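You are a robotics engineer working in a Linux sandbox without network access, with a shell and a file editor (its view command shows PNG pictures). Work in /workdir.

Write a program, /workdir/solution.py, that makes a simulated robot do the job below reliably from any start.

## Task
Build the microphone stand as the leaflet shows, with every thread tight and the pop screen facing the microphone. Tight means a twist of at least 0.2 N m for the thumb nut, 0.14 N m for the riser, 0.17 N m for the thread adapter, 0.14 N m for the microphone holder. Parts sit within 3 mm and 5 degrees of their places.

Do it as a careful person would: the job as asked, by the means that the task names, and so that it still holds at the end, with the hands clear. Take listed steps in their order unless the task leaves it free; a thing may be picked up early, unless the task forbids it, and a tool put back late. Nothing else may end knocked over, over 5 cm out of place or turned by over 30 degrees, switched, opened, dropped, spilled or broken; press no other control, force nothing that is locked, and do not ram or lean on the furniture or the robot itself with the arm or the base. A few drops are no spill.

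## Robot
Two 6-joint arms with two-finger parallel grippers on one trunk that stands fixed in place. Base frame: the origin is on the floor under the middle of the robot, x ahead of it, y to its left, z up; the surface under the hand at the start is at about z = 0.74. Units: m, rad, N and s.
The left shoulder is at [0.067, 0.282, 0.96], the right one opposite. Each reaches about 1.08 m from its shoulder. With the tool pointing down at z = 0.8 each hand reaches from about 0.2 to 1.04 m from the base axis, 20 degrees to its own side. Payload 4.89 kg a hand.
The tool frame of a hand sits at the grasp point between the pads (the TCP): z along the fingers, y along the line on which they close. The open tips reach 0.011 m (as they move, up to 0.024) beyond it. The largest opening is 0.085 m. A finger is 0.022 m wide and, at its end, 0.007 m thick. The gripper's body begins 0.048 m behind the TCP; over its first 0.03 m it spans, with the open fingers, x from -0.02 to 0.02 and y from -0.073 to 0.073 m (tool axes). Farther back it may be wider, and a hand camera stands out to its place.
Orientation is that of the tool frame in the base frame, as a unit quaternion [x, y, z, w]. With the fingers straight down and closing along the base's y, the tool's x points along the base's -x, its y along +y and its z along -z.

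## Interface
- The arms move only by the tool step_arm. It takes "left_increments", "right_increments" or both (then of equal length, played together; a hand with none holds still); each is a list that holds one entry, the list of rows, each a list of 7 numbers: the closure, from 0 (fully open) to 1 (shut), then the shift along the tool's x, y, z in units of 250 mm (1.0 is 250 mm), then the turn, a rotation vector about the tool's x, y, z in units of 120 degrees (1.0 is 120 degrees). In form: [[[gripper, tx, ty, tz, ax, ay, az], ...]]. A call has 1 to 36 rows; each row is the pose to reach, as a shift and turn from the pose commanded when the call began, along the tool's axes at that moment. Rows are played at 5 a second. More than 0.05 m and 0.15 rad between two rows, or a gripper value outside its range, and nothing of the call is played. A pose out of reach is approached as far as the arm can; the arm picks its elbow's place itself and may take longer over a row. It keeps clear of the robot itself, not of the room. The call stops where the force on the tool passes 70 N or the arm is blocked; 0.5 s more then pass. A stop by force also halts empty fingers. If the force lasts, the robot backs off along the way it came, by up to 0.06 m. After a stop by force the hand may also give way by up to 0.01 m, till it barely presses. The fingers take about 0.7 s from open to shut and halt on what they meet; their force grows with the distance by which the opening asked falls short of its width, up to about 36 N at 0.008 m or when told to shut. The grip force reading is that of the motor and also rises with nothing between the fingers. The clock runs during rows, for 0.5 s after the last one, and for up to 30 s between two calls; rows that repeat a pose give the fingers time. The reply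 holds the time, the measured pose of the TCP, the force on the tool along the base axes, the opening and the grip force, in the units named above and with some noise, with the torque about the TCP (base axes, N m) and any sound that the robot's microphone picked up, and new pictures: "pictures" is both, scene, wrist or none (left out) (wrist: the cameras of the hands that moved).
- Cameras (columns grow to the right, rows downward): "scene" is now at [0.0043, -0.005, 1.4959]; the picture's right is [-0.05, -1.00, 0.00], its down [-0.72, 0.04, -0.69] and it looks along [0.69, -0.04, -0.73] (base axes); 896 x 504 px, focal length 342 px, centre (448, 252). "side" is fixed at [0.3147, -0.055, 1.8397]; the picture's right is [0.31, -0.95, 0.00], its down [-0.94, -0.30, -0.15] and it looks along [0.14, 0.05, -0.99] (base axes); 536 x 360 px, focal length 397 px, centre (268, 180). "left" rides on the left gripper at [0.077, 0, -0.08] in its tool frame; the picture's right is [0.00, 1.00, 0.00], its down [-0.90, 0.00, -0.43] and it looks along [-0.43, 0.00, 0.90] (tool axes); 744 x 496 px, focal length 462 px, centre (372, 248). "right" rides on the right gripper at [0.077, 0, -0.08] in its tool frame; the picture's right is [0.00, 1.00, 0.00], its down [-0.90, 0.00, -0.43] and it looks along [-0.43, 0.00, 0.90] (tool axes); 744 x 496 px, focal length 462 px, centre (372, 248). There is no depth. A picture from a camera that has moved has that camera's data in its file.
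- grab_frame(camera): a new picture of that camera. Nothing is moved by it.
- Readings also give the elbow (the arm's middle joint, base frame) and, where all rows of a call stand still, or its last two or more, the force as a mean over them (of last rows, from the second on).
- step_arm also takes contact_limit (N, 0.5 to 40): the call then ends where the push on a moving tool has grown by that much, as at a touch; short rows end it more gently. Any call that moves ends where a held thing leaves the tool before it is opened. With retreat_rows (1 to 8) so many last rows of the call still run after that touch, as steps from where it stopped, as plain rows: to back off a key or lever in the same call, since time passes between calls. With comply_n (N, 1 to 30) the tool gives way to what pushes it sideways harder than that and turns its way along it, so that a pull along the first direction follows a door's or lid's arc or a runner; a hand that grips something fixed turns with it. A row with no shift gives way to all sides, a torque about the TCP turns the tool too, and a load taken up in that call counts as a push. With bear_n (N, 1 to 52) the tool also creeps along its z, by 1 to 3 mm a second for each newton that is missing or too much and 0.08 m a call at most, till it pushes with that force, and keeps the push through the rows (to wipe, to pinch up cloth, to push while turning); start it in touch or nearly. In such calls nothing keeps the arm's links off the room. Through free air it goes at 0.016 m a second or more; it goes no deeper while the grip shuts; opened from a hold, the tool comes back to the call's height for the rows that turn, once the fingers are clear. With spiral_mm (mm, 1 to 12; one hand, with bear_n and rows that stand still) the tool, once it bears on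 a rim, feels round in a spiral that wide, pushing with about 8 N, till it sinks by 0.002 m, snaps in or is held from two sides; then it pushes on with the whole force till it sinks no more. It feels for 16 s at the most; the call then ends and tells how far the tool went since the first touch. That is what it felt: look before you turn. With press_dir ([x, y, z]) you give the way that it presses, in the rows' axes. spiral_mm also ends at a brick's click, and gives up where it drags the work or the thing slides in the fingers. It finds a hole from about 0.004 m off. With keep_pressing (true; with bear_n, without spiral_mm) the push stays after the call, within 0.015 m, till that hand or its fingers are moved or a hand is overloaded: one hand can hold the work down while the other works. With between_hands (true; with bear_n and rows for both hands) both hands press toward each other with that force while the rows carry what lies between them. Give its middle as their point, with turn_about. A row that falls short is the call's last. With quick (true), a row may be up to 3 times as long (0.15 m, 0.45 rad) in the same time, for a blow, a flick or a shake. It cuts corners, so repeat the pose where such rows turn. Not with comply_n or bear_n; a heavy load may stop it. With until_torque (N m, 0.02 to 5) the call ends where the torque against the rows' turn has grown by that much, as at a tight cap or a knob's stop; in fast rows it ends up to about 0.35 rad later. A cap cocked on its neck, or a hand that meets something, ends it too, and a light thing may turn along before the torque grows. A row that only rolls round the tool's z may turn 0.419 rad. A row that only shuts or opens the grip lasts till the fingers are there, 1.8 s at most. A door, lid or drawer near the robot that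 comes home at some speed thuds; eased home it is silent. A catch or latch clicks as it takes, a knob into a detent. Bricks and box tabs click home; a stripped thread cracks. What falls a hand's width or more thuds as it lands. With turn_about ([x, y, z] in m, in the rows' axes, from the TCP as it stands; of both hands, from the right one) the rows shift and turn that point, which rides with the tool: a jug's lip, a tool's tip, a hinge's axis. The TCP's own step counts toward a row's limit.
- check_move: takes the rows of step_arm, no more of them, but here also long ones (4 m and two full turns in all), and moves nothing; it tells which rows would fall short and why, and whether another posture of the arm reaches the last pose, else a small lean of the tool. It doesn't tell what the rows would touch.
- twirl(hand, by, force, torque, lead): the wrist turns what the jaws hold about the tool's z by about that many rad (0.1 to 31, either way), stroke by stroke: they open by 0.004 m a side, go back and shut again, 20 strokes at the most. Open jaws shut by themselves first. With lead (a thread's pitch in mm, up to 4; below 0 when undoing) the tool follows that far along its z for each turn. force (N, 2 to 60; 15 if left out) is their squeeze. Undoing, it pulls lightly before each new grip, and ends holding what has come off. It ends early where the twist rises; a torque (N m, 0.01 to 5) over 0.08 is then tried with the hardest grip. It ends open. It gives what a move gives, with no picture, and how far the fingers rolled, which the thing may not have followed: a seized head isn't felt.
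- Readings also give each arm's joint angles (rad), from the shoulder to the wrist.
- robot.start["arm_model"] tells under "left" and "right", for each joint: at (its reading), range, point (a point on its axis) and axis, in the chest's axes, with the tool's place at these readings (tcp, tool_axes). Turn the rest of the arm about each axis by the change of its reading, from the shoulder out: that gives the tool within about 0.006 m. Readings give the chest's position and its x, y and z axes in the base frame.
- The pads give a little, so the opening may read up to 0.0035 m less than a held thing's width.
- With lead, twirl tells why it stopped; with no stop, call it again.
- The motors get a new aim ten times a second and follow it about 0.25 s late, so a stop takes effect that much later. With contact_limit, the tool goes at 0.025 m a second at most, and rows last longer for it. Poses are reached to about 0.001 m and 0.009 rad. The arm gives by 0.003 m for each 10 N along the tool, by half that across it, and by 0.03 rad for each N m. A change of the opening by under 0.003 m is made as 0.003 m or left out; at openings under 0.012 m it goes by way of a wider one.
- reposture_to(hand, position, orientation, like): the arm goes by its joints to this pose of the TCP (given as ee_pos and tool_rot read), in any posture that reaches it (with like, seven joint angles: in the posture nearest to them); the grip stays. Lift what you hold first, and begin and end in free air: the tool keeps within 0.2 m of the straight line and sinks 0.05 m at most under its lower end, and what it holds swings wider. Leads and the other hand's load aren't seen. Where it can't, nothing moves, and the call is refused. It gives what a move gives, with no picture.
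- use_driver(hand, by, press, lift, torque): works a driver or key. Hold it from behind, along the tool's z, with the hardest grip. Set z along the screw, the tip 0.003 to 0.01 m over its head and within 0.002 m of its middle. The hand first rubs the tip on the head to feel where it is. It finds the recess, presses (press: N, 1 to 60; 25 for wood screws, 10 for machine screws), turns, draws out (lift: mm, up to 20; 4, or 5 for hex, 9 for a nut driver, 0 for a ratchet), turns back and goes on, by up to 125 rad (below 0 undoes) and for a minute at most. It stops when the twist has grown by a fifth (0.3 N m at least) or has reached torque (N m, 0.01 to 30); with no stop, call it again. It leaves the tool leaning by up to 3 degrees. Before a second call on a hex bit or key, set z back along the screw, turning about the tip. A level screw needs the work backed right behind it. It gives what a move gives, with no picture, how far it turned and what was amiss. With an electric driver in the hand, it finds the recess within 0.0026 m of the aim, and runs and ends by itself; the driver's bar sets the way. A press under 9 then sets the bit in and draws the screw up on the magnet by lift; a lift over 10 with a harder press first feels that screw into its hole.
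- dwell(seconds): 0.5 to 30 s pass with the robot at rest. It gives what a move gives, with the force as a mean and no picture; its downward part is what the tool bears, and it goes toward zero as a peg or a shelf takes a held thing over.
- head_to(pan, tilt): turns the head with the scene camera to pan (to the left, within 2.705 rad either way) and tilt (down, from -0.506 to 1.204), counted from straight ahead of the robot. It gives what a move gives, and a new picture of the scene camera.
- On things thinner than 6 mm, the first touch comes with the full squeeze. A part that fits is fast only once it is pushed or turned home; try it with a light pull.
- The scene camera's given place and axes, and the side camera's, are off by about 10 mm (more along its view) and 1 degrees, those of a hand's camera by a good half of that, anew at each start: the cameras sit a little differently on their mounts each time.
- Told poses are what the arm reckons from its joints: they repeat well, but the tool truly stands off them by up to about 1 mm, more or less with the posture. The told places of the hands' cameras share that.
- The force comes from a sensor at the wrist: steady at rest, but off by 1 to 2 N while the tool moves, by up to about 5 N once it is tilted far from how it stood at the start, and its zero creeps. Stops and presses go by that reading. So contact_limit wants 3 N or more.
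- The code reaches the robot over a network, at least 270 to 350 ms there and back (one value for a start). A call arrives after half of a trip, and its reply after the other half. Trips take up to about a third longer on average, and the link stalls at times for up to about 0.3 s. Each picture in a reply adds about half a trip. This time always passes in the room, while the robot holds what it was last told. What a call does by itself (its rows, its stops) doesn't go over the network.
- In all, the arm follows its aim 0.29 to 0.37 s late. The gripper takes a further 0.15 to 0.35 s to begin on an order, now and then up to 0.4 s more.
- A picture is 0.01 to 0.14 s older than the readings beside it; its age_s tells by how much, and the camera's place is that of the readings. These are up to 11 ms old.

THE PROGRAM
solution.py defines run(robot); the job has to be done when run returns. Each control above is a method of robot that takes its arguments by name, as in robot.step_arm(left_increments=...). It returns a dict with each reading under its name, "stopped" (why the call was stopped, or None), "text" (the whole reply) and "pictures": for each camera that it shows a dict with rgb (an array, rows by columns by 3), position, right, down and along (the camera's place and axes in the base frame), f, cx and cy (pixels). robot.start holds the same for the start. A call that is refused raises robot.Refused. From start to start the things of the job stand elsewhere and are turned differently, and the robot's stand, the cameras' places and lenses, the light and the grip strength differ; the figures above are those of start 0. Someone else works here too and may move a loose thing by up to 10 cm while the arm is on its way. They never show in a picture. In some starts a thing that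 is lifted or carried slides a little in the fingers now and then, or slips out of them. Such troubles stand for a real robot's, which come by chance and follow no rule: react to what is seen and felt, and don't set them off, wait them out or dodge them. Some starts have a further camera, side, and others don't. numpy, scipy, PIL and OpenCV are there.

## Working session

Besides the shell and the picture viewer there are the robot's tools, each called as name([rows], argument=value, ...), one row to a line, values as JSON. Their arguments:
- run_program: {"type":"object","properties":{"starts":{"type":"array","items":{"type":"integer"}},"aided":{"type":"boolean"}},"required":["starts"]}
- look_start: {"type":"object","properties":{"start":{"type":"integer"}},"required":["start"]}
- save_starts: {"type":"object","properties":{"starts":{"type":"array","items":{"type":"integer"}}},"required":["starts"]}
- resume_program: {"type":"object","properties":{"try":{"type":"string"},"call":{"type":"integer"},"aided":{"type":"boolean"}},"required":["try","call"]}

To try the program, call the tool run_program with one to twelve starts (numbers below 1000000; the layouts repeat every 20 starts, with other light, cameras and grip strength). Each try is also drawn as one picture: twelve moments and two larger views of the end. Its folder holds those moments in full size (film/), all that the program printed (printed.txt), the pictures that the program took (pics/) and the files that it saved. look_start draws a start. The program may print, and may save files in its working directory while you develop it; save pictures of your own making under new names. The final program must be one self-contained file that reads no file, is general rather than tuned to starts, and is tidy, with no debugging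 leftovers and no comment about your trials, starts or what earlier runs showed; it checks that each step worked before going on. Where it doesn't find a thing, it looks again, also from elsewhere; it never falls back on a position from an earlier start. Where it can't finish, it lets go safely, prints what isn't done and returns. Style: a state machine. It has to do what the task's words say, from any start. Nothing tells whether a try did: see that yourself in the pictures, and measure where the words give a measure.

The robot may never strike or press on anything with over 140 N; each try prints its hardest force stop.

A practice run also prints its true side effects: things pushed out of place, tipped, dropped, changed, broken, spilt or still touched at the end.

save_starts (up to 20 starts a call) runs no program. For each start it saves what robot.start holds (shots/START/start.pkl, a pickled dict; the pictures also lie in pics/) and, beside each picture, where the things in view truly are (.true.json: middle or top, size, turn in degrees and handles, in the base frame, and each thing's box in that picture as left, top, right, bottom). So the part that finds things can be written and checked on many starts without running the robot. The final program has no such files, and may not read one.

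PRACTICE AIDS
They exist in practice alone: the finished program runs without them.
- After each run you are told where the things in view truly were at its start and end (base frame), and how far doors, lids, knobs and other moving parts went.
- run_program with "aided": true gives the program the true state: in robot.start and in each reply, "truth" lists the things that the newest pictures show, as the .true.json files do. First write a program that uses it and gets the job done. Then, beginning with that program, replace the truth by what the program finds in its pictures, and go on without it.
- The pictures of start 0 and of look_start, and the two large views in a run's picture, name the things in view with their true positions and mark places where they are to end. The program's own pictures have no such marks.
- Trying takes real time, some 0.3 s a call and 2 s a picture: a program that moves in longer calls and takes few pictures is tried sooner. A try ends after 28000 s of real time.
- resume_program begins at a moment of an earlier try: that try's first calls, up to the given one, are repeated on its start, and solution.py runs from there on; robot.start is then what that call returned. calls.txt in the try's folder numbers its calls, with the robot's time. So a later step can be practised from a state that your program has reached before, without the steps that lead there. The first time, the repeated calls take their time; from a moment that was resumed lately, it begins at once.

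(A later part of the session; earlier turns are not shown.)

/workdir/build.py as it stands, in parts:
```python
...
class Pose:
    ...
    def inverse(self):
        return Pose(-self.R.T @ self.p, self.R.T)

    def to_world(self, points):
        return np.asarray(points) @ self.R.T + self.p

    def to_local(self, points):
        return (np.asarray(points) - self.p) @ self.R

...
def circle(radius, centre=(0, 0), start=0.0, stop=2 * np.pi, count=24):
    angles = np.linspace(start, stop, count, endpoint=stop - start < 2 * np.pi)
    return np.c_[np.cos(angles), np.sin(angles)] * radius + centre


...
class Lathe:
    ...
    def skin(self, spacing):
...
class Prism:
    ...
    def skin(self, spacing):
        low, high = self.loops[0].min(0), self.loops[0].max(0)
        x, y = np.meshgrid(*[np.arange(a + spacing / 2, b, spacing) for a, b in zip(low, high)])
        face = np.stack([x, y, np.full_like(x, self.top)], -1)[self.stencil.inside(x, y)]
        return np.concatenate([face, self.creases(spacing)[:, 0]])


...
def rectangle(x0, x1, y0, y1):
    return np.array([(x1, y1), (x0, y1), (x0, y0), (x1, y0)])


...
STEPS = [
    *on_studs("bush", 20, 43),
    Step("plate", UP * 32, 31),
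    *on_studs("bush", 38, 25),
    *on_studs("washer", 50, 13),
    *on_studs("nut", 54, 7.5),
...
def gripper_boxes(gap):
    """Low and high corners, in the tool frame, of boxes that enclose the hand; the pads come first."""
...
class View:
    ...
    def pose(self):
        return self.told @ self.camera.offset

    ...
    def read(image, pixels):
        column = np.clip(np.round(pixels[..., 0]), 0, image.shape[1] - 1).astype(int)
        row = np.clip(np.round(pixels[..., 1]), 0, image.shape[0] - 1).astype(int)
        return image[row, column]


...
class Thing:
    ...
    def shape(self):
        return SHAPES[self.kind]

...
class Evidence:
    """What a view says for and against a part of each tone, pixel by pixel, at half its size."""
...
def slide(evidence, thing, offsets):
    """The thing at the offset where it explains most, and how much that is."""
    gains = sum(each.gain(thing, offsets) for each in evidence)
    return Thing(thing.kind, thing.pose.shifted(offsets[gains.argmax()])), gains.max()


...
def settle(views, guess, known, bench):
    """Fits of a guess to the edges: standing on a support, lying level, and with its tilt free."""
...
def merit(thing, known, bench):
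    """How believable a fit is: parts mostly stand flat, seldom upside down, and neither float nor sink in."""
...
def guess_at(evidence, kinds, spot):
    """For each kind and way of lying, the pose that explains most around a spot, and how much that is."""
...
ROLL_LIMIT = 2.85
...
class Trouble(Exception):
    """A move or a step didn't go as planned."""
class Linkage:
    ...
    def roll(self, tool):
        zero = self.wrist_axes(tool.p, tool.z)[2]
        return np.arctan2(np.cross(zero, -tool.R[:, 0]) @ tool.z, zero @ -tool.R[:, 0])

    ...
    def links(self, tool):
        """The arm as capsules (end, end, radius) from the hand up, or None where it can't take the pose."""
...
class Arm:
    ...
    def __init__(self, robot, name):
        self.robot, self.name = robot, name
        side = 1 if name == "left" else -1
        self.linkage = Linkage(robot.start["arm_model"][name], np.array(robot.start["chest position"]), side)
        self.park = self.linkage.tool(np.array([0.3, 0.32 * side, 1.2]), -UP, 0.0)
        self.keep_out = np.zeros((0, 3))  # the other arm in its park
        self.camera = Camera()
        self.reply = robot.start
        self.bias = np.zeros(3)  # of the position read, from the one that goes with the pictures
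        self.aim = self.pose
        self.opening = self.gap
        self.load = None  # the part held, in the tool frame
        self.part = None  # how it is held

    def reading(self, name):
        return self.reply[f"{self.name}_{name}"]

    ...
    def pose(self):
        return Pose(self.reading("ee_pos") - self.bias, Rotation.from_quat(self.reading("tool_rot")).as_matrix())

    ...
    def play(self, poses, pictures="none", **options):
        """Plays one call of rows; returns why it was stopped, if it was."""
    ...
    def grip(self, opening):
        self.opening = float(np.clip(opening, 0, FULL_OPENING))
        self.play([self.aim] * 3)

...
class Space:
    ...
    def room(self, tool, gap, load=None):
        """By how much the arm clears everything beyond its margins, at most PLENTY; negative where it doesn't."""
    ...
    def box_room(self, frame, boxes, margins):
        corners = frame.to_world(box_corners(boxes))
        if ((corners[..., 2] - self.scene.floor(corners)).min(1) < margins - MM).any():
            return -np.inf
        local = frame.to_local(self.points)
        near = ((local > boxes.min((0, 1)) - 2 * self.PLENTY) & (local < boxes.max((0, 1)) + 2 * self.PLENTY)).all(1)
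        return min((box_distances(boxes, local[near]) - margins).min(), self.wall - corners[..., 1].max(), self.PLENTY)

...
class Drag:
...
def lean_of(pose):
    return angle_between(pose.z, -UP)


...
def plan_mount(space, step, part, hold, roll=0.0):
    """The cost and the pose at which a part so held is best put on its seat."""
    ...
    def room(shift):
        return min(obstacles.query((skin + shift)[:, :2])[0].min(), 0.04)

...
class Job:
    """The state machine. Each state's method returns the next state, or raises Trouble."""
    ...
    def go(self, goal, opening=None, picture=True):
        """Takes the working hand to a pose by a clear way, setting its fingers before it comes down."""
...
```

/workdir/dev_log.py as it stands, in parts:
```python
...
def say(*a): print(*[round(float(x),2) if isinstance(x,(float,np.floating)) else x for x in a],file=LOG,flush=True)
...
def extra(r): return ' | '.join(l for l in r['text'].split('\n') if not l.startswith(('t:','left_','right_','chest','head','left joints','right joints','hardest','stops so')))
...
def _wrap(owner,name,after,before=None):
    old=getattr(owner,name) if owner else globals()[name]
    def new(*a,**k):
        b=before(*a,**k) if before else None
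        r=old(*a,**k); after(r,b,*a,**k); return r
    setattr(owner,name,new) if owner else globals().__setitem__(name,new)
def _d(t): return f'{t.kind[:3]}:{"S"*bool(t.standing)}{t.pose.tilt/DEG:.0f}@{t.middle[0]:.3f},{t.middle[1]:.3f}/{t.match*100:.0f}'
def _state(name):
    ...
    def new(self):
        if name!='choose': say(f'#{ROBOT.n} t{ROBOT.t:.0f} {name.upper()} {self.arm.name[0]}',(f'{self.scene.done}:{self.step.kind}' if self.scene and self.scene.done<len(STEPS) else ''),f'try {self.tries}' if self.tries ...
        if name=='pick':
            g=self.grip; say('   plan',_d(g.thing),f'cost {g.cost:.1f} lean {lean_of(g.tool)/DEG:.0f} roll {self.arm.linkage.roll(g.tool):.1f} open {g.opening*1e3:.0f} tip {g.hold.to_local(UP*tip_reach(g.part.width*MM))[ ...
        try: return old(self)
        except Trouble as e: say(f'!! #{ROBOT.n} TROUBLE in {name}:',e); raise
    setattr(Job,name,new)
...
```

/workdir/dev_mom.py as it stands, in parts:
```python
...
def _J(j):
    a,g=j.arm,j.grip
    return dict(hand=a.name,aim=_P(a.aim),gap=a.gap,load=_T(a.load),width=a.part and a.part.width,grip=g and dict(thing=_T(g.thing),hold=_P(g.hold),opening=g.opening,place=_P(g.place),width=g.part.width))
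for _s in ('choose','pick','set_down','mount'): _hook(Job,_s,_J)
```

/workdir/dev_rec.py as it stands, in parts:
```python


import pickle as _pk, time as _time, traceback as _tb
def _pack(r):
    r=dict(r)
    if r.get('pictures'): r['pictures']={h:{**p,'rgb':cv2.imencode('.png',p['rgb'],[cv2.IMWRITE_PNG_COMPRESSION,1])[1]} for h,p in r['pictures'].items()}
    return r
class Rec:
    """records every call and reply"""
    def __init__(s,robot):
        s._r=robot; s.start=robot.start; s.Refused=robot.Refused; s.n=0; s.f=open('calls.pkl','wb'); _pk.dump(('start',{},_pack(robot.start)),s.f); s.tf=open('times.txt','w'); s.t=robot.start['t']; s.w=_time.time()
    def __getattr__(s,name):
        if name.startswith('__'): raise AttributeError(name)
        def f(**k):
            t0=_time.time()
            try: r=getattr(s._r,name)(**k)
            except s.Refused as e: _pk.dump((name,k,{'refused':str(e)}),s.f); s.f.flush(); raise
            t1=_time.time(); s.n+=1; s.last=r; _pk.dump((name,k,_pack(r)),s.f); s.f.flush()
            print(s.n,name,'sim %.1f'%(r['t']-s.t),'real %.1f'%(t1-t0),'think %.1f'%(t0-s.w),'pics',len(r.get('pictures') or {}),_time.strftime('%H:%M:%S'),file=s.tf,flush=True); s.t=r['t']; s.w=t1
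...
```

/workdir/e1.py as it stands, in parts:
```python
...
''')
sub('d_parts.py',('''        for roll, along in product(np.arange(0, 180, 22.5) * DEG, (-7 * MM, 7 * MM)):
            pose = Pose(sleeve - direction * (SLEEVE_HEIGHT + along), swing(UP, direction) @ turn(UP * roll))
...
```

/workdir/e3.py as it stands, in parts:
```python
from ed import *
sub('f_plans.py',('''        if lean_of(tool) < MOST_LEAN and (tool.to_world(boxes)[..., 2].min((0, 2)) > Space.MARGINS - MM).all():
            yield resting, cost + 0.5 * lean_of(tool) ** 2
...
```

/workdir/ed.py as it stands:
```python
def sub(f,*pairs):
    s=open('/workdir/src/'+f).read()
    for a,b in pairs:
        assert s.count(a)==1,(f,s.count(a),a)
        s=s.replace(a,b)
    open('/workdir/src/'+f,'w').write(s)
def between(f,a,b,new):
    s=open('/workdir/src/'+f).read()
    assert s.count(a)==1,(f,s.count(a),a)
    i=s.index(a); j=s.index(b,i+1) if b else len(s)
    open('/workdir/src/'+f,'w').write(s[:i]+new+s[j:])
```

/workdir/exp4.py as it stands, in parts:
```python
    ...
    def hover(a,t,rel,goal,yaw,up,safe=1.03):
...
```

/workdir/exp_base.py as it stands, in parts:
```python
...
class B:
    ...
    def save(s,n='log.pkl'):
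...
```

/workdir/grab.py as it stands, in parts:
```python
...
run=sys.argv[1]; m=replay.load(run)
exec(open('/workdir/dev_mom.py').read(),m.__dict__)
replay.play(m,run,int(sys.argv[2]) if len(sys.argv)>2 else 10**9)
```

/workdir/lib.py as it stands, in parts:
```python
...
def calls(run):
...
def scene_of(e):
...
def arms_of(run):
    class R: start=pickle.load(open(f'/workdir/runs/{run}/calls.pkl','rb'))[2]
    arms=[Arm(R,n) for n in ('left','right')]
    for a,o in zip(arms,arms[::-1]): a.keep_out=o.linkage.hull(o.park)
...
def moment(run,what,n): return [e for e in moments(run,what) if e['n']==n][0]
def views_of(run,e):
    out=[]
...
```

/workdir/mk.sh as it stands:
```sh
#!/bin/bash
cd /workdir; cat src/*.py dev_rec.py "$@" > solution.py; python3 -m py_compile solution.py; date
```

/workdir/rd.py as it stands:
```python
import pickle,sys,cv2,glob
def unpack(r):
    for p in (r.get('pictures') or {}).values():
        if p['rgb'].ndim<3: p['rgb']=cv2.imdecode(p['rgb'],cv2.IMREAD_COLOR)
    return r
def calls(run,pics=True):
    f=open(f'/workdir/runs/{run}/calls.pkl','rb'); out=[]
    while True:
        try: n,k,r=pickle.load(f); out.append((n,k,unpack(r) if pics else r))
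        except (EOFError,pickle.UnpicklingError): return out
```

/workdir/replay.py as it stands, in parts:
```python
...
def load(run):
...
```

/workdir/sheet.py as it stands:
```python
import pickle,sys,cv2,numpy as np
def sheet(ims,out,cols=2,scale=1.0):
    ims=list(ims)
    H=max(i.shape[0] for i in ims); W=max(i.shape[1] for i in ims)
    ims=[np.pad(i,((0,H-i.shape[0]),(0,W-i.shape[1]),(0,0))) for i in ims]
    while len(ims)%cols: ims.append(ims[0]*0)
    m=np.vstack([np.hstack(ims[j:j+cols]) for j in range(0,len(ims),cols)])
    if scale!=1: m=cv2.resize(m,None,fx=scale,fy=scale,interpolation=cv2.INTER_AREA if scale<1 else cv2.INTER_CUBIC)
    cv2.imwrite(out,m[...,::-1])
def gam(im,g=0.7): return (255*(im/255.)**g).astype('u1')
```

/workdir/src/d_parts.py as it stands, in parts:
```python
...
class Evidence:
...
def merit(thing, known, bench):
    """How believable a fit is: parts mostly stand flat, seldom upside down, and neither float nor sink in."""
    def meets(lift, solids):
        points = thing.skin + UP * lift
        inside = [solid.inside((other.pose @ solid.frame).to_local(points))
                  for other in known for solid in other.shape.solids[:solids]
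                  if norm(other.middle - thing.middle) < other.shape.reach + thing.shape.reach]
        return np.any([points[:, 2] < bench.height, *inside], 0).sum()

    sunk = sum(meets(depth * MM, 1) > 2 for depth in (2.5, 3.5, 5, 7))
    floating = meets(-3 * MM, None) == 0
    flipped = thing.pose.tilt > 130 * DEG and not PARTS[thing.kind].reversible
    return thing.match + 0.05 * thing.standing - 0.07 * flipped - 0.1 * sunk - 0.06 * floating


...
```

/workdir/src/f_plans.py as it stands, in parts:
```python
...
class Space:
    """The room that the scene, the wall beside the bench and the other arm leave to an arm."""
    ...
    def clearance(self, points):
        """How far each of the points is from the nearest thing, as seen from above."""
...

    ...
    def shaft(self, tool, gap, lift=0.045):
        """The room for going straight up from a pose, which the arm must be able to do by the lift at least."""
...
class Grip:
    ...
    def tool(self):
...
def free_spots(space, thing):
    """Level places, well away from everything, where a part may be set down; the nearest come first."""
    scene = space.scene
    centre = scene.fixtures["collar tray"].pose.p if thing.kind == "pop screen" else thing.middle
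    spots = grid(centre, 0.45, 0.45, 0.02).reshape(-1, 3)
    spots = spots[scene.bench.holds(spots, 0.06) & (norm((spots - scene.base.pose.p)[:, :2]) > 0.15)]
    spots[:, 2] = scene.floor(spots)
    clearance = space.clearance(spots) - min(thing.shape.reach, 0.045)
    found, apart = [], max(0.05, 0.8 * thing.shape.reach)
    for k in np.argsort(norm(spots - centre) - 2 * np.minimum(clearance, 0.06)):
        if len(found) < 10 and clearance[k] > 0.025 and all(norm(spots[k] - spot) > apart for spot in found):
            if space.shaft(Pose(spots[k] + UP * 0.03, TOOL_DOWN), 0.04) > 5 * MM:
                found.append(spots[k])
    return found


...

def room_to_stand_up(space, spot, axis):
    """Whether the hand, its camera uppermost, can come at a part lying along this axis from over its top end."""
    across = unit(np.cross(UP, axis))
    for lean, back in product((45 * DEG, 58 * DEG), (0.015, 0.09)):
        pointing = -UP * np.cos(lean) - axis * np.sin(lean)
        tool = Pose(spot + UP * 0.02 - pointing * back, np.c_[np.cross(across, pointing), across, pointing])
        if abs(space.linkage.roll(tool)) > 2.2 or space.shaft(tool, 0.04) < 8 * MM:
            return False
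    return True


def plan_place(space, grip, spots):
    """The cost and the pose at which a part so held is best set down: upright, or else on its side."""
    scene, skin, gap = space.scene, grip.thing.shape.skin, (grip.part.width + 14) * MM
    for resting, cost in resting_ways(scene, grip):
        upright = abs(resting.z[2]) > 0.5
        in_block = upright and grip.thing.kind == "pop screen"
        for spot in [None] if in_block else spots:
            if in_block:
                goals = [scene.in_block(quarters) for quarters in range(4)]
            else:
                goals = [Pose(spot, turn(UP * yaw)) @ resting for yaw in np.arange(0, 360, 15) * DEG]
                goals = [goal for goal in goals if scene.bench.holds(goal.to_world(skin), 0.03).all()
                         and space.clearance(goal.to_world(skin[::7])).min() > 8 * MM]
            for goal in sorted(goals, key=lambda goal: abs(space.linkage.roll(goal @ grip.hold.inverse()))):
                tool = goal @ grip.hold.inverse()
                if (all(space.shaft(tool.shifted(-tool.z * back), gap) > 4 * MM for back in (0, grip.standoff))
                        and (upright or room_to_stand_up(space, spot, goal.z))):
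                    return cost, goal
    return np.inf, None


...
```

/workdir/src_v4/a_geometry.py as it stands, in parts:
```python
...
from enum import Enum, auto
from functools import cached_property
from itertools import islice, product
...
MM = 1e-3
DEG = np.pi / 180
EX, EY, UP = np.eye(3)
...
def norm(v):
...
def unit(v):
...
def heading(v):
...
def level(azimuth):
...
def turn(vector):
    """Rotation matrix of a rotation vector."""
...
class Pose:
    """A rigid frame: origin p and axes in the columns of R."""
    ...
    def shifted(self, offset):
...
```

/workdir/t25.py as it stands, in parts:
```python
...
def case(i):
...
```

```bash
cd /workdir && python3 - <<'E'
from ed import *
sub('f_plans.py',
('''    clearance = space.clearance(spots) - min(thing.shape.reach, 0.045)
    found, apart = [], max(0.05, 0.8 * thing.shape.reach)
    for k in np.argsort(norm(spots - centre) - 2 * np.minimum(clearance, 0.06)):
        if len(found) < 10 and clearance[k] > 0.025 and all(norm(spots[k] - spot) > apart for spot in found):
''','''    clearance = space.clearance(spots) - min(thing.shape.reach, 0.045)
    remoteness = norm(spots - centre) + np.maximum(norm(spots - space.linkage.shoulder) - 0.7, 0)
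    found, apart = [], max(0.05, 0.8 * thing.shape.reach)
    for k in np.argsort(remoteness - 2 * np.minimum(clearance, 0.06)):
        if len(found) < 24 and clearance[k] > 0.02 and all(norm(spots[k] - spot) > apart for spot in found):
'''),
('''def room_to_stand_up(space, spot, axis):
    """Whether the hand, its camera uppermost, can come at a part lying along this axis from over its top end."""
    across = unit(np.cross(UP, axis))
''','''@lru_cache(2000)
def room_to_stand_up(space, spot, yaw):
    """Whether the hand, its camera uppermost, can come at a part lying along this heading from over its top end."""
    axis, across = level(yaw), level(yaw + np.pi / 2)
'''),
('''                goals = [Pose(spot, turn(UP * yaw)) @ resting for yaw in np.arange(0, 360, 15) * DEG]
''','''                goals = [Pose(spot, turn(UP * (yaw - heading(resting.z)))) @ resting
                         for yaw in np.arange(0, 360, 15) * DEG if upright or room_to_stand_up(space, tuple(spot), yaw)]
'''),
('''                if (all(space.shaft(tool.shifted(-tool.z * back), gap) > 4 * MM for back in (0, grip.standoff))
                        and (upright or room_to_stand_up(space, spot, goal.z))):
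''','''                if all(space.shaft(tool.shifted(-tool.z * back), gap) > 4 * MM for back in (0, grip.standoff)):
'''))
sub('a_geometry.py',("import cached_property","import cached_property, lru_cache"))
E
OMP_NUM_THREADS=1 timeout 500 python3 - <<'E'
import sys; sys.argv=['x','5','60','bush','washer','nut']
from t25 import *
run,kind,mode,where,t,sc=case(8); arms=ARMS[run]; step=STEPS[sc.done]
print(sc.base.pose.p,{k:f.pose.p for k,f in sc.fixtures.items()})
for arm in arms:
    sp=Space(sc,arm,[t])
    print(arm.name,' '.join(f"{s[0]:.2f},{s[1]:.2f}:"+''.join(str(int(room_to_stand_up(sp,tuple(s),a))) for a in np.arange(0,360,30)*DEG) for s in free_spots(sp,t)))
E
(IDS="8 44" OMP_NUM_THREADS=1 python3 t25.py 5 60 bush washer nut & IDS="2 14 58" OMP_NUM_THREADS=1 python3 t25.py 6 60 bush washer nut collar; wait)
```

```text
[ 0.65 -0.02  0.74] {'washer tray': array([0.72, 0.23, 0.74]), 'collar tray': array([ 0.72, -0.29,  0.74]), 'leaflet': array([ 0.9 , -0.11,  0.74])}
left 0.69,0.22:000000000000 0.77,0.32:000000001000 0.79,0.24:000000001000 0.77,0.14:000000000000 0.91,0.30:000000000000 0.91,0.36:000000000000 0.91,0.24:000000000000 0.77,0.06:000000000000 0.91,0.18:000000000000 0.81,0.02:000000000000 0.85,0.06:000000001000 0.81,-0.04:000100000000 0.79,-0.10:000100000000 0.75,-0.14:001000000000
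right 0.69,0.22:000000000000 0.79,0.02:000000000000 0.77,0.14:000000000000 0.79,-0.08:000000000000 0.83,0.06:000000000000 0.75,-0.14:000000000000 0.81,-0.14:000000000000
5 8 44 nut flip tray [0.73 0.28] r314 l:nut27 c13.3 l0>180 | l:nut27 c6.9 l60>90 | l:nut27 c1.2 l30>0 | l:nut27 c0.1 l0 24s
6 2 46 nut flip tray [0.57 0.38] r420 r:nut27 c12.7 l10>180 | l:nut27 c12.5 l0>180 | l:nut27 c12.5 l0>180 | l:nut27 c12.5 l0>180 | l:nut27 c12.5 l0>180 | l:nut27 c12.5 l0>180 | LOOP 73s
6 14 32 nut flip base [0.64 0.08] r133 l:nut27 c6.4 l50>90 | l:nut27 c1.2 l30>0 | l:nut27 c0.1 l0 10s
6 58 37 nut flip tray [0.61 0.2 ] r282 l:nut27 c6.1 l60>90 | l:nut27 c1.1 l60>0 | l:nut27 c0.1 l0 11s
5 44 46 nut flip tray [0.73 0.3 ] r340 l:nut27 c12.5 l0>180 | l:nut27 c12.5 l0>180 | l:nut27 c12.5 l0>180 | l:nut27 c12.5 l0>180 | l:nut27 c12.5 l0>180 | l:nut27 c12.5 l0>180 | LOOP 85s
```

```bash
cd /workdir && OMP_NUM_THREADS=1 timeout 500 python3 - <<'E'
import sys; sys.argv=['x','5','60','bush','washer','nut']
from t25 import *
from PIL import Image
ims=[]
for i in (8,44):
  run,kind,mode,where,t,sc=case(i); arms=ARMS[run]; step=STEPS[sc.done]
  im=np.full((800,560,3),255,np.uint8); px=lambda p:(int((p[0]-.38)*650),int((.62-p[1])*650))
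  for th in sc.things:
    for p in th.skin[::2]: cv2.circle(im,px(p),1,(200,200,200) if p[2]<.752 else (60,60,60),-1)
  cv2.rectangle(im,px(sc.bench.low),px(sc.bench.high),(0,0,0))
  arm=arms[0]; sp=Space(sc,arm,[t])
  for s in free_spots(sp,t):
    cv2.circle(im,px(s),3,(255,0,0),-1); out=[]
    for yaw in np.arange(0,360,45)*DEG:
        axis,across=level(yaw),level(yaw+np.pi/2); worst=(1,'')
        for lean,back in product((45*DEG,58*DEG),(.015,.09)):
            pointing=-UP*np.cos(lean)-axis*np.sin(lean); tool=Pose(s+UP*.02-pointing*back,np.c_[np.cross(across,pointing),across,pointing])
            L=sp.linkage.links(tool)
            r=(-9,'roll') if abs(sp.linkage.roll(tool))>2.2 else (-8,'reach') if L is None else (-7,'low') if min(min(a[2],b[2])-r for a,b,r in L)<.775 else (sp.shaft(tool,.04),'box' if sp.box_room(tool,gripper_boxes(.04),sp.MARGINS)<.008 else 'link')
            worst=min(worst,r)
        out.append('OK' if worst[0]>=.008 else worst[1]+(f'{worst[0]*1e3:.0f}' if worst[0]>-1 else ''))
    print(s[:2],*out)
  ims.append(im); print()
Image.fromarray(np.concatenate(ims,1)).save('v.png')
E
```

```text
[0.69 0.22] reach link-45 link-101 roll roll roll box-5 reach
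[0.77 0.32] reach reach link-190 roll roll roll box6 reach
[0.79 0.24] reach reach link-123 roll roll roll box5 reach
[0.77 0.14] reach reach link-39 roll roll box-22 reach reach
[0.91 0.3 ] reach reach link-181 roll roll roll reach reach
[0.91 0.36] reach reach box-233 roll roll roll reach reach
[0.91 0.24] reach reach link-129 roll roll roll reach reach
[0.77 0.06] reach reach box1 roll roll box reach reach
[0.91 0.18] reach reach link-77 roll roll roll reach reach
[0.81 0.02] reach reach box5 roll roll box reach reach
[0.85 0.06] reach reach box5 roll roll box-24 reach reach
[ 0.81 -0.04] reach reach OK roll roll box-5 reach reach
[ 0.79 -0.1 ] reach reach OK roll roll box-4 reach reach
[ 0.75 -0.14] reach reach box roll roll box-24 reach reach

[0.69 0.22] reach link-46 link-102 roll roll roll OK reach
[0.77 0.32] reach reach link-190 roll roll roll box7 reach
[0.79 0.24] reach reach link-124 roll roll roll box5 reach
[0.77 0.14] reach reach link-39 roll roll box-0 reach reach
[0.81 0.18] reach reach link-74 roll roll roll reach reach
[0.91 0.32] reach reach link-199 roll roll roll reach reach
[0.95 0.36] reach reach reach roll roll roll reach reach
[0.79 0.04] reach reach OK roll roll box reach reach
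[0.95 0.28] reach reach link-166 roll roll roll reach reach
[ 0.81 -0.02] reach reach box6 roll roll box reach reach
[ 0.81 -0.08] reach reach box6 roll roll box5 reach reach
[ 0.77 -0.14] reach reach box roll roll box-16 reach reach
```

View /workdir/v.png

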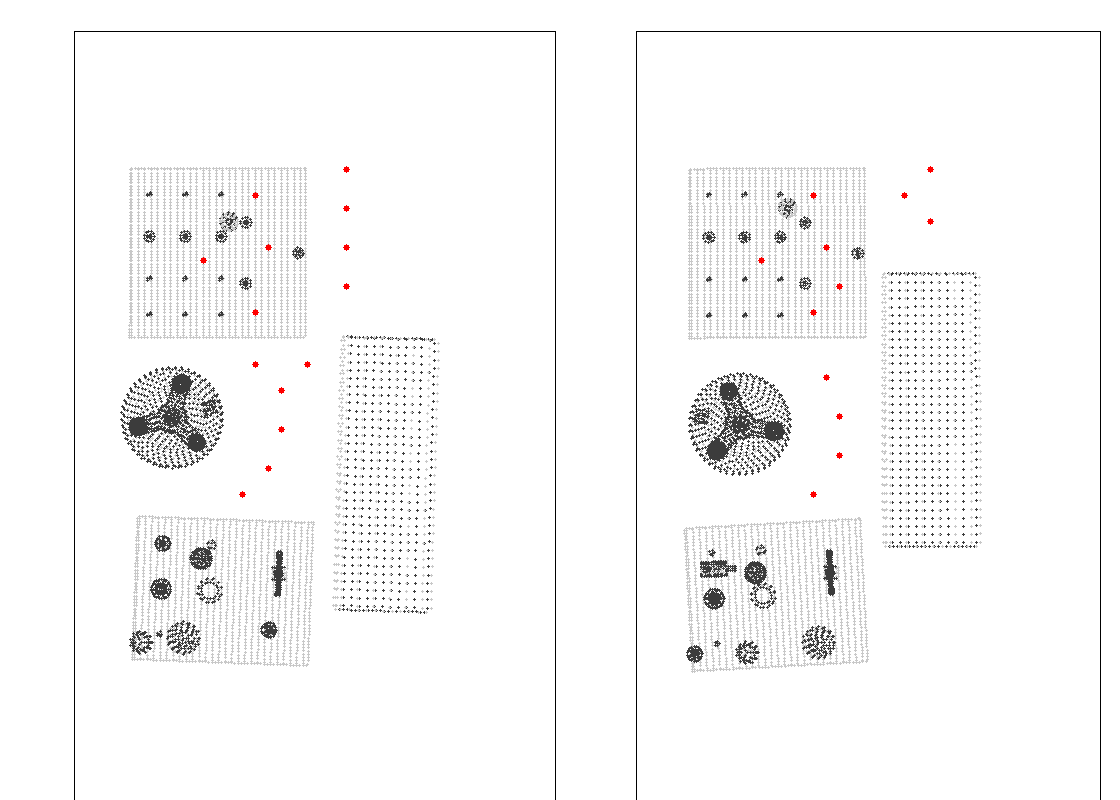

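```bash
cd /workdir && python3 - <<'E'
from ed import *
sub('f_plans.py',
("        if abs(space.linkage.roll(tool)) > 2.2 or space.shaft(tool, 0.04) < 8 * MM:\n",
 "        if abs(space.linkage.roll(tool)) > ROLL_LIMIT - 0.3 or space.shaft(tool, 0.04) < 5 * MM:\n"))
import pickle
print(pickle.load(open('runs/018_start52/calls.pkl','rb'))[2]['arm_model']['left']['range'])
E
(OMP_NUM_THREADS=1 timeout 570 python3 t25.py 5 60 bush washer nut > o1.txt 2>&1 &  OMP_NUM_THREADS=1 timeout 570 python3 t25.py 6 60 bush washer nut collar > o2.txt 2>&1; wait); cat o1.txt o2.txt | wc -l; cat o1.txt o2.txt | grep "NOPLAN\|LOOP\|NOROUTE\|DRAG\|180\|Error" | grep -v "bus22 c[0-9.]* l[0-9]*>180" | cut -c1-190
```

```text
[[-2.96706, 2.96706], [-1.65806, 1.95477], [0.0, 0.0], [0.03491, 2.86234], [-1.15192, 4.76475], [-2.96706, 2.96706], [-3.05433, 3.05433]]
120
5 9 32 bush stand base [ 0.59 -0.01] r39 DRAG r [ 8.28 30.91] l0 c-0.9 | l:bus22 c1.3 l0 24s
5 28 27 washer stand base [ 0.54 -0.02] r41 DRAG r [-16.    27.71] l0 c-3.4 | l:was24 c0.6 l0 24s
5 34 44 washer stand base [ 0.63 -0.04] r19 NOPLAN 28s
5 37 46 washer stand base [ 0.62 -0.03] r36 NOPLAN 24s
5 39 33 bush lie base [0.81 0.  ] r95 DRAG l [ -0. -32.] l0 c-1.6 | l:bus22 c5.5 l16>90 | r:bus22 c2.3 l30>0 | r:bus22 c0.2 l0 9s
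5 47 33 nut stand base [ 0.71 -0.03] r44 DRAG r [-22.63 -22.63] l0 c-3.7 | r:nut27 c0.1 l0 35s
5 52 44 washer stand base [0.62 0.01] r38 DRAG l [-27.71  16.  ] l0 c-3.1 | l:was24 c0.6 l0 26s
6 23 31 collar stand base [ 0.74 -0.02] r51 DRAG r [16.   27.71] l40 c-2.2 | l:col30 c2.4 l0 29s
```

```bash
cd /workdir && OMP_NUM_THREADS=1 python3 - <<'E'
from lib import *
run='018_start53'; e=moment(run,'take_in',371); sc=scene_of(e); views=views_of(run,e); sc.loose=[t for t in sc.loose if t.kind!='windscreen']
ev=[Evidence(v,sc.bench,sc.things) for v in views]; spot=np.array([.689,-.165,.74])
G=guess_at(ev,['windscreen'],spot); most=max(g for _,g in G)
for guess,gain in sorted(G,key=lambda e:e[0].pose.tilt):
    print(round(guess.pose.tilt/DEG),round(gain/most,2),[(round(t.pose.tilt/DEG),t.standing,round(t.match,2),round(merit(t,sc.things,sc.bench),2),round(slide(ev,t,np.zeros((1,3)))[1]/most,2),round((t.skin[:,2].min()-.74)*1e3)) for t in settle(views,guess,sc.things,sc.bench)])
E
```

```text
0 0.97 [(0, True, np.float64(0.46), np.float64(0.45), np.float64(0.91), 16), (0, True, np.float64(0.85), np.float64(0.84), np.float64(0.91), 20), (0, False, np.float64(0.87), np.float64(0.81), np.float64(0.9), 21)]
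30 0.93 [(21, False, np.float64(0.59), np.float64(0.53), np.float64(0.88), 14)]
60 0.9 [(63, False, np.float64(0.5), np.float64(0.5), np.float64(0.88), 6)]
90 0.93 [(90, False, np.float64(0.52), np.float64(0.52), np.float64(0.89), 10), (91, False, np.float64(0.53), np.float64(0.53), np.float64(0.89), 10)]
90 0.93 [(90, False, np.float64(0.42), np.float64(0.36), np.float64(0.88), 12), (90, False, np.float64(0.41), np.float64(0.35), np.float64(0.88), 12)]
90 0.93 [(90, False, np.float64(0.52), np.float64(0.52), np.float64(0.89), 10), (91, False, np.float64(0.53), np.float64(0.53), np.float64(0.89), 10)]
90 0.93 [(90, False, np.float64(0.4), np.float64(0.34), np.float64(0.87), 15), (90, False, np.float64(0.4), np.float64(0.34), np.float64(0.87), 15)]
120 0.93 [(116, False, np.float64(0.35), np.float64(0.29), np.float64(0.86), 14)]
150 0.94 [(161, False, np.float64(0.41), np.float64(0.34), np.float64(0.91), 10)]
180 1.0 [(180, True, np.float64(0.69), np.float64(0.67), np.float64(0.95), 9), (178, False, np.float64(0.75), np.float64(0.68), np.float64(0.96), 8)]
```

```bash
cd /workdir && python3 - <<'E'
from ed import *
sub('d_parts.py',
("    floating = meets(-3 * MM, None) == 0\n","    floating = sum(weight * (meets(-depth * MM, None) == 0) for depth, weight in ((3, 0.06), (6, 0.1), (9, 0.1)))\n"),
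("- 0.1 * sunk - 0.06 * floating","- 0.1 * sunk - floating"))
E
cat t9.py cmp9.py both.sh
```

```text
"""survey regression: python3 t9.py SRC out.pkl runs..."""
import sys,glob,pickle,lib
from lib import *
exec(compile(''.join(open(f).read() for f in sorted(glob.glob(f'/workdir/{sys.argv[1]}/*.py'))),'b','exec'),lib.__dict__)
out={}
for run in sys.argv[3:]:
    for e in moments(run,'take_in'):
        vs=lib.views_of(run,e); sc=lib.scene_of(e); c=e['centre']
        sc.loose=[t for t in sc.loose if np.abs(t.middle-c)[:2].max()>.2 or t.kind=='pop screen']; old=list(sc.loose); t0=time.time()
        sc.take_in(vs,c)
        out[run,e['n']]=[(t.kind,t.standing,t.pose.tilt/DEG,t.middle,t.match) for t in sc.loose if t not in old and t.kind!='pop screen'],time.time()-t0
    lib._C.clear(); pickle.dump(out,open(sys.argv[2],'wb'))
import pickle,sys,numpy as np
a,b=[pickle.load(open(f,'rb')) for f in sys.argv[1:3]]
D=lambda t:f'{t[0]}:{"S"*bool(t[1])}{t[2]:.0f}@{t[3][0]:.3f},{t[3][1]:.3f},{t[3][2]:.3f}/{t[4]*100:.0f}'
n=0
for k in a:
    if k not in b: continue
    A,B=a[k][0],b[k][0]; n+=len(A)
    same=lambda s,t:s[0]==t[0] and s[1]==t[1] and np.linalg.norm(s[3]-t[3])<.002 and abs(s[2]-t[2])<8
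    x=[D(s) for s in A if not any(same(s,t) for t in B)]; y=[D(s) for s in B if not any(same(s,t) for t in A)]
    if x or y: print(k,'old',x,'new',y)
print(len(a),len(b),n,'time',np.mean([a[k][1] for k in a if k in b]),np.mean([b[k][1] for k in a if k in b]))
#!/bin/bash
export OMP_NUM_THREADS=1 OPENBLAS_NUM_THREADS=1
python3 "$@" 0 1 2 3 4 5 6 7 8 9 > a.txt 2>&1 & python3 "$@" 10 11 12 13 14 15 16 17 18 19 > b.txt 2>&1; wait; cat a.txt b.txt
```

```bash
cd /workdir && R="018_start41 018_start43 018_start48 018_start50 018_start52 018_start53 018_start54 018_start55 017_start38 017_start31 016_start34"; export OMP_NUM_THREADS=1 OPENBLAS_NUM_THREADS=1; python3 t9.py src_v4 old.pkl $R > o1.txt 2>&1 & python3 t9.py src new.pkl $R > o2.txt 2>&1; wait; cat o1.txt o2.txt; python3 cmp9.py old.pkl new.pkl | cut -c1-260
```

```text
Still running in the background as job /tmp/bash_jobs.1000/f979e73152e7 (pid 13380).
```

```bash
cd /workdir && cat > exp_5.py <<'E'

import os as _os
START=int(_os.getcwd().split('start')[-1]); _rng=np.random.default_rng(START)
DROP=[[5,8,11],[6,9,14],[1,7,12],[4,10,14],[2,8,15],[6,7,13]][START%6]
_olu=Job.line_up
def line_up(self,hover):
    arm=self.arm; k=arm.load.kind; sc=self.scene
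    if sc.done in DROP:
        DROP.remove(sc.done); sp=Space(sc,arm)
        goal=plan_mount(sp,self.step,arm.part,arm.load.pose,arm.linkage.roll(arm.aim))[1]
        at_=sc.base.pose.to_world(level((_rng.integers(3)*120+30+_rng.uniform(-20,20))*DEG)*_rng.uniform(.032,.05))
        tool=Pose([*at_[:2],max(goal.p[2]+hover[2],.74+.075)],goal.R)@arm.load.pose.inverse()
        while sp.room(tool,arm.gap+.012,arm.load)<.004: tool=tool.shifted(UP*.005)
        self.go(tool,picture=False); say('   DROP',k,sc.base.pose.to_local((arm.aim@arm.load.pose).p)*1e3)
        load,arm.load=arm.load,None; o=arm.opening; arm.grip(arm.part.width*MM+12*MM); arm.play([arm.aim]*3); arm.grip(o); arm.load=load
        raise Trouble(f'forced drop of the {k}')
    return _olu(self,hover)
Job.line_up=line_up
E
python3 - <<'E'
s=open('/workdir/dev_log.py').read()
s=s.replace("        try: return old(self)\n","        if name=='drag': g=self.grip; say('   plan',_d(g.thing),'on base',self.scene.base.pose.to_local(g.thing.middle)*1e3,'shift',g.shift*1e3,f'lean {lean_of(g.tool)/DEG:.0f}')\n        try: return old(self)\n")
s+="_wrap(Arm,'rub',lambda r,b,self,p,f:say('   rub',(self.pose.p-b.p)*1e3,np.array(self.reading('force')),extra(self.reply)) if not self.load else None,lambda self,*a:self.pose)\n"
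s+="_wrap(Arm,'twist_down',lambda r,b,self,s:say('   twist',(self.pose.p-s.p)*1e3,np.array(self.reading('force')),extra(self.reply)))\n"
open('/workdir/dev_log.py','w').write(s)
s=open('/workdir/dev_mom.py').read()
s=s.replace("grip=g and dict(","grip=isinstance(g,Grip) and dict(")
open('/workdir/dev_mom.py','w').write(s)
E
```

```text
(no output)
```

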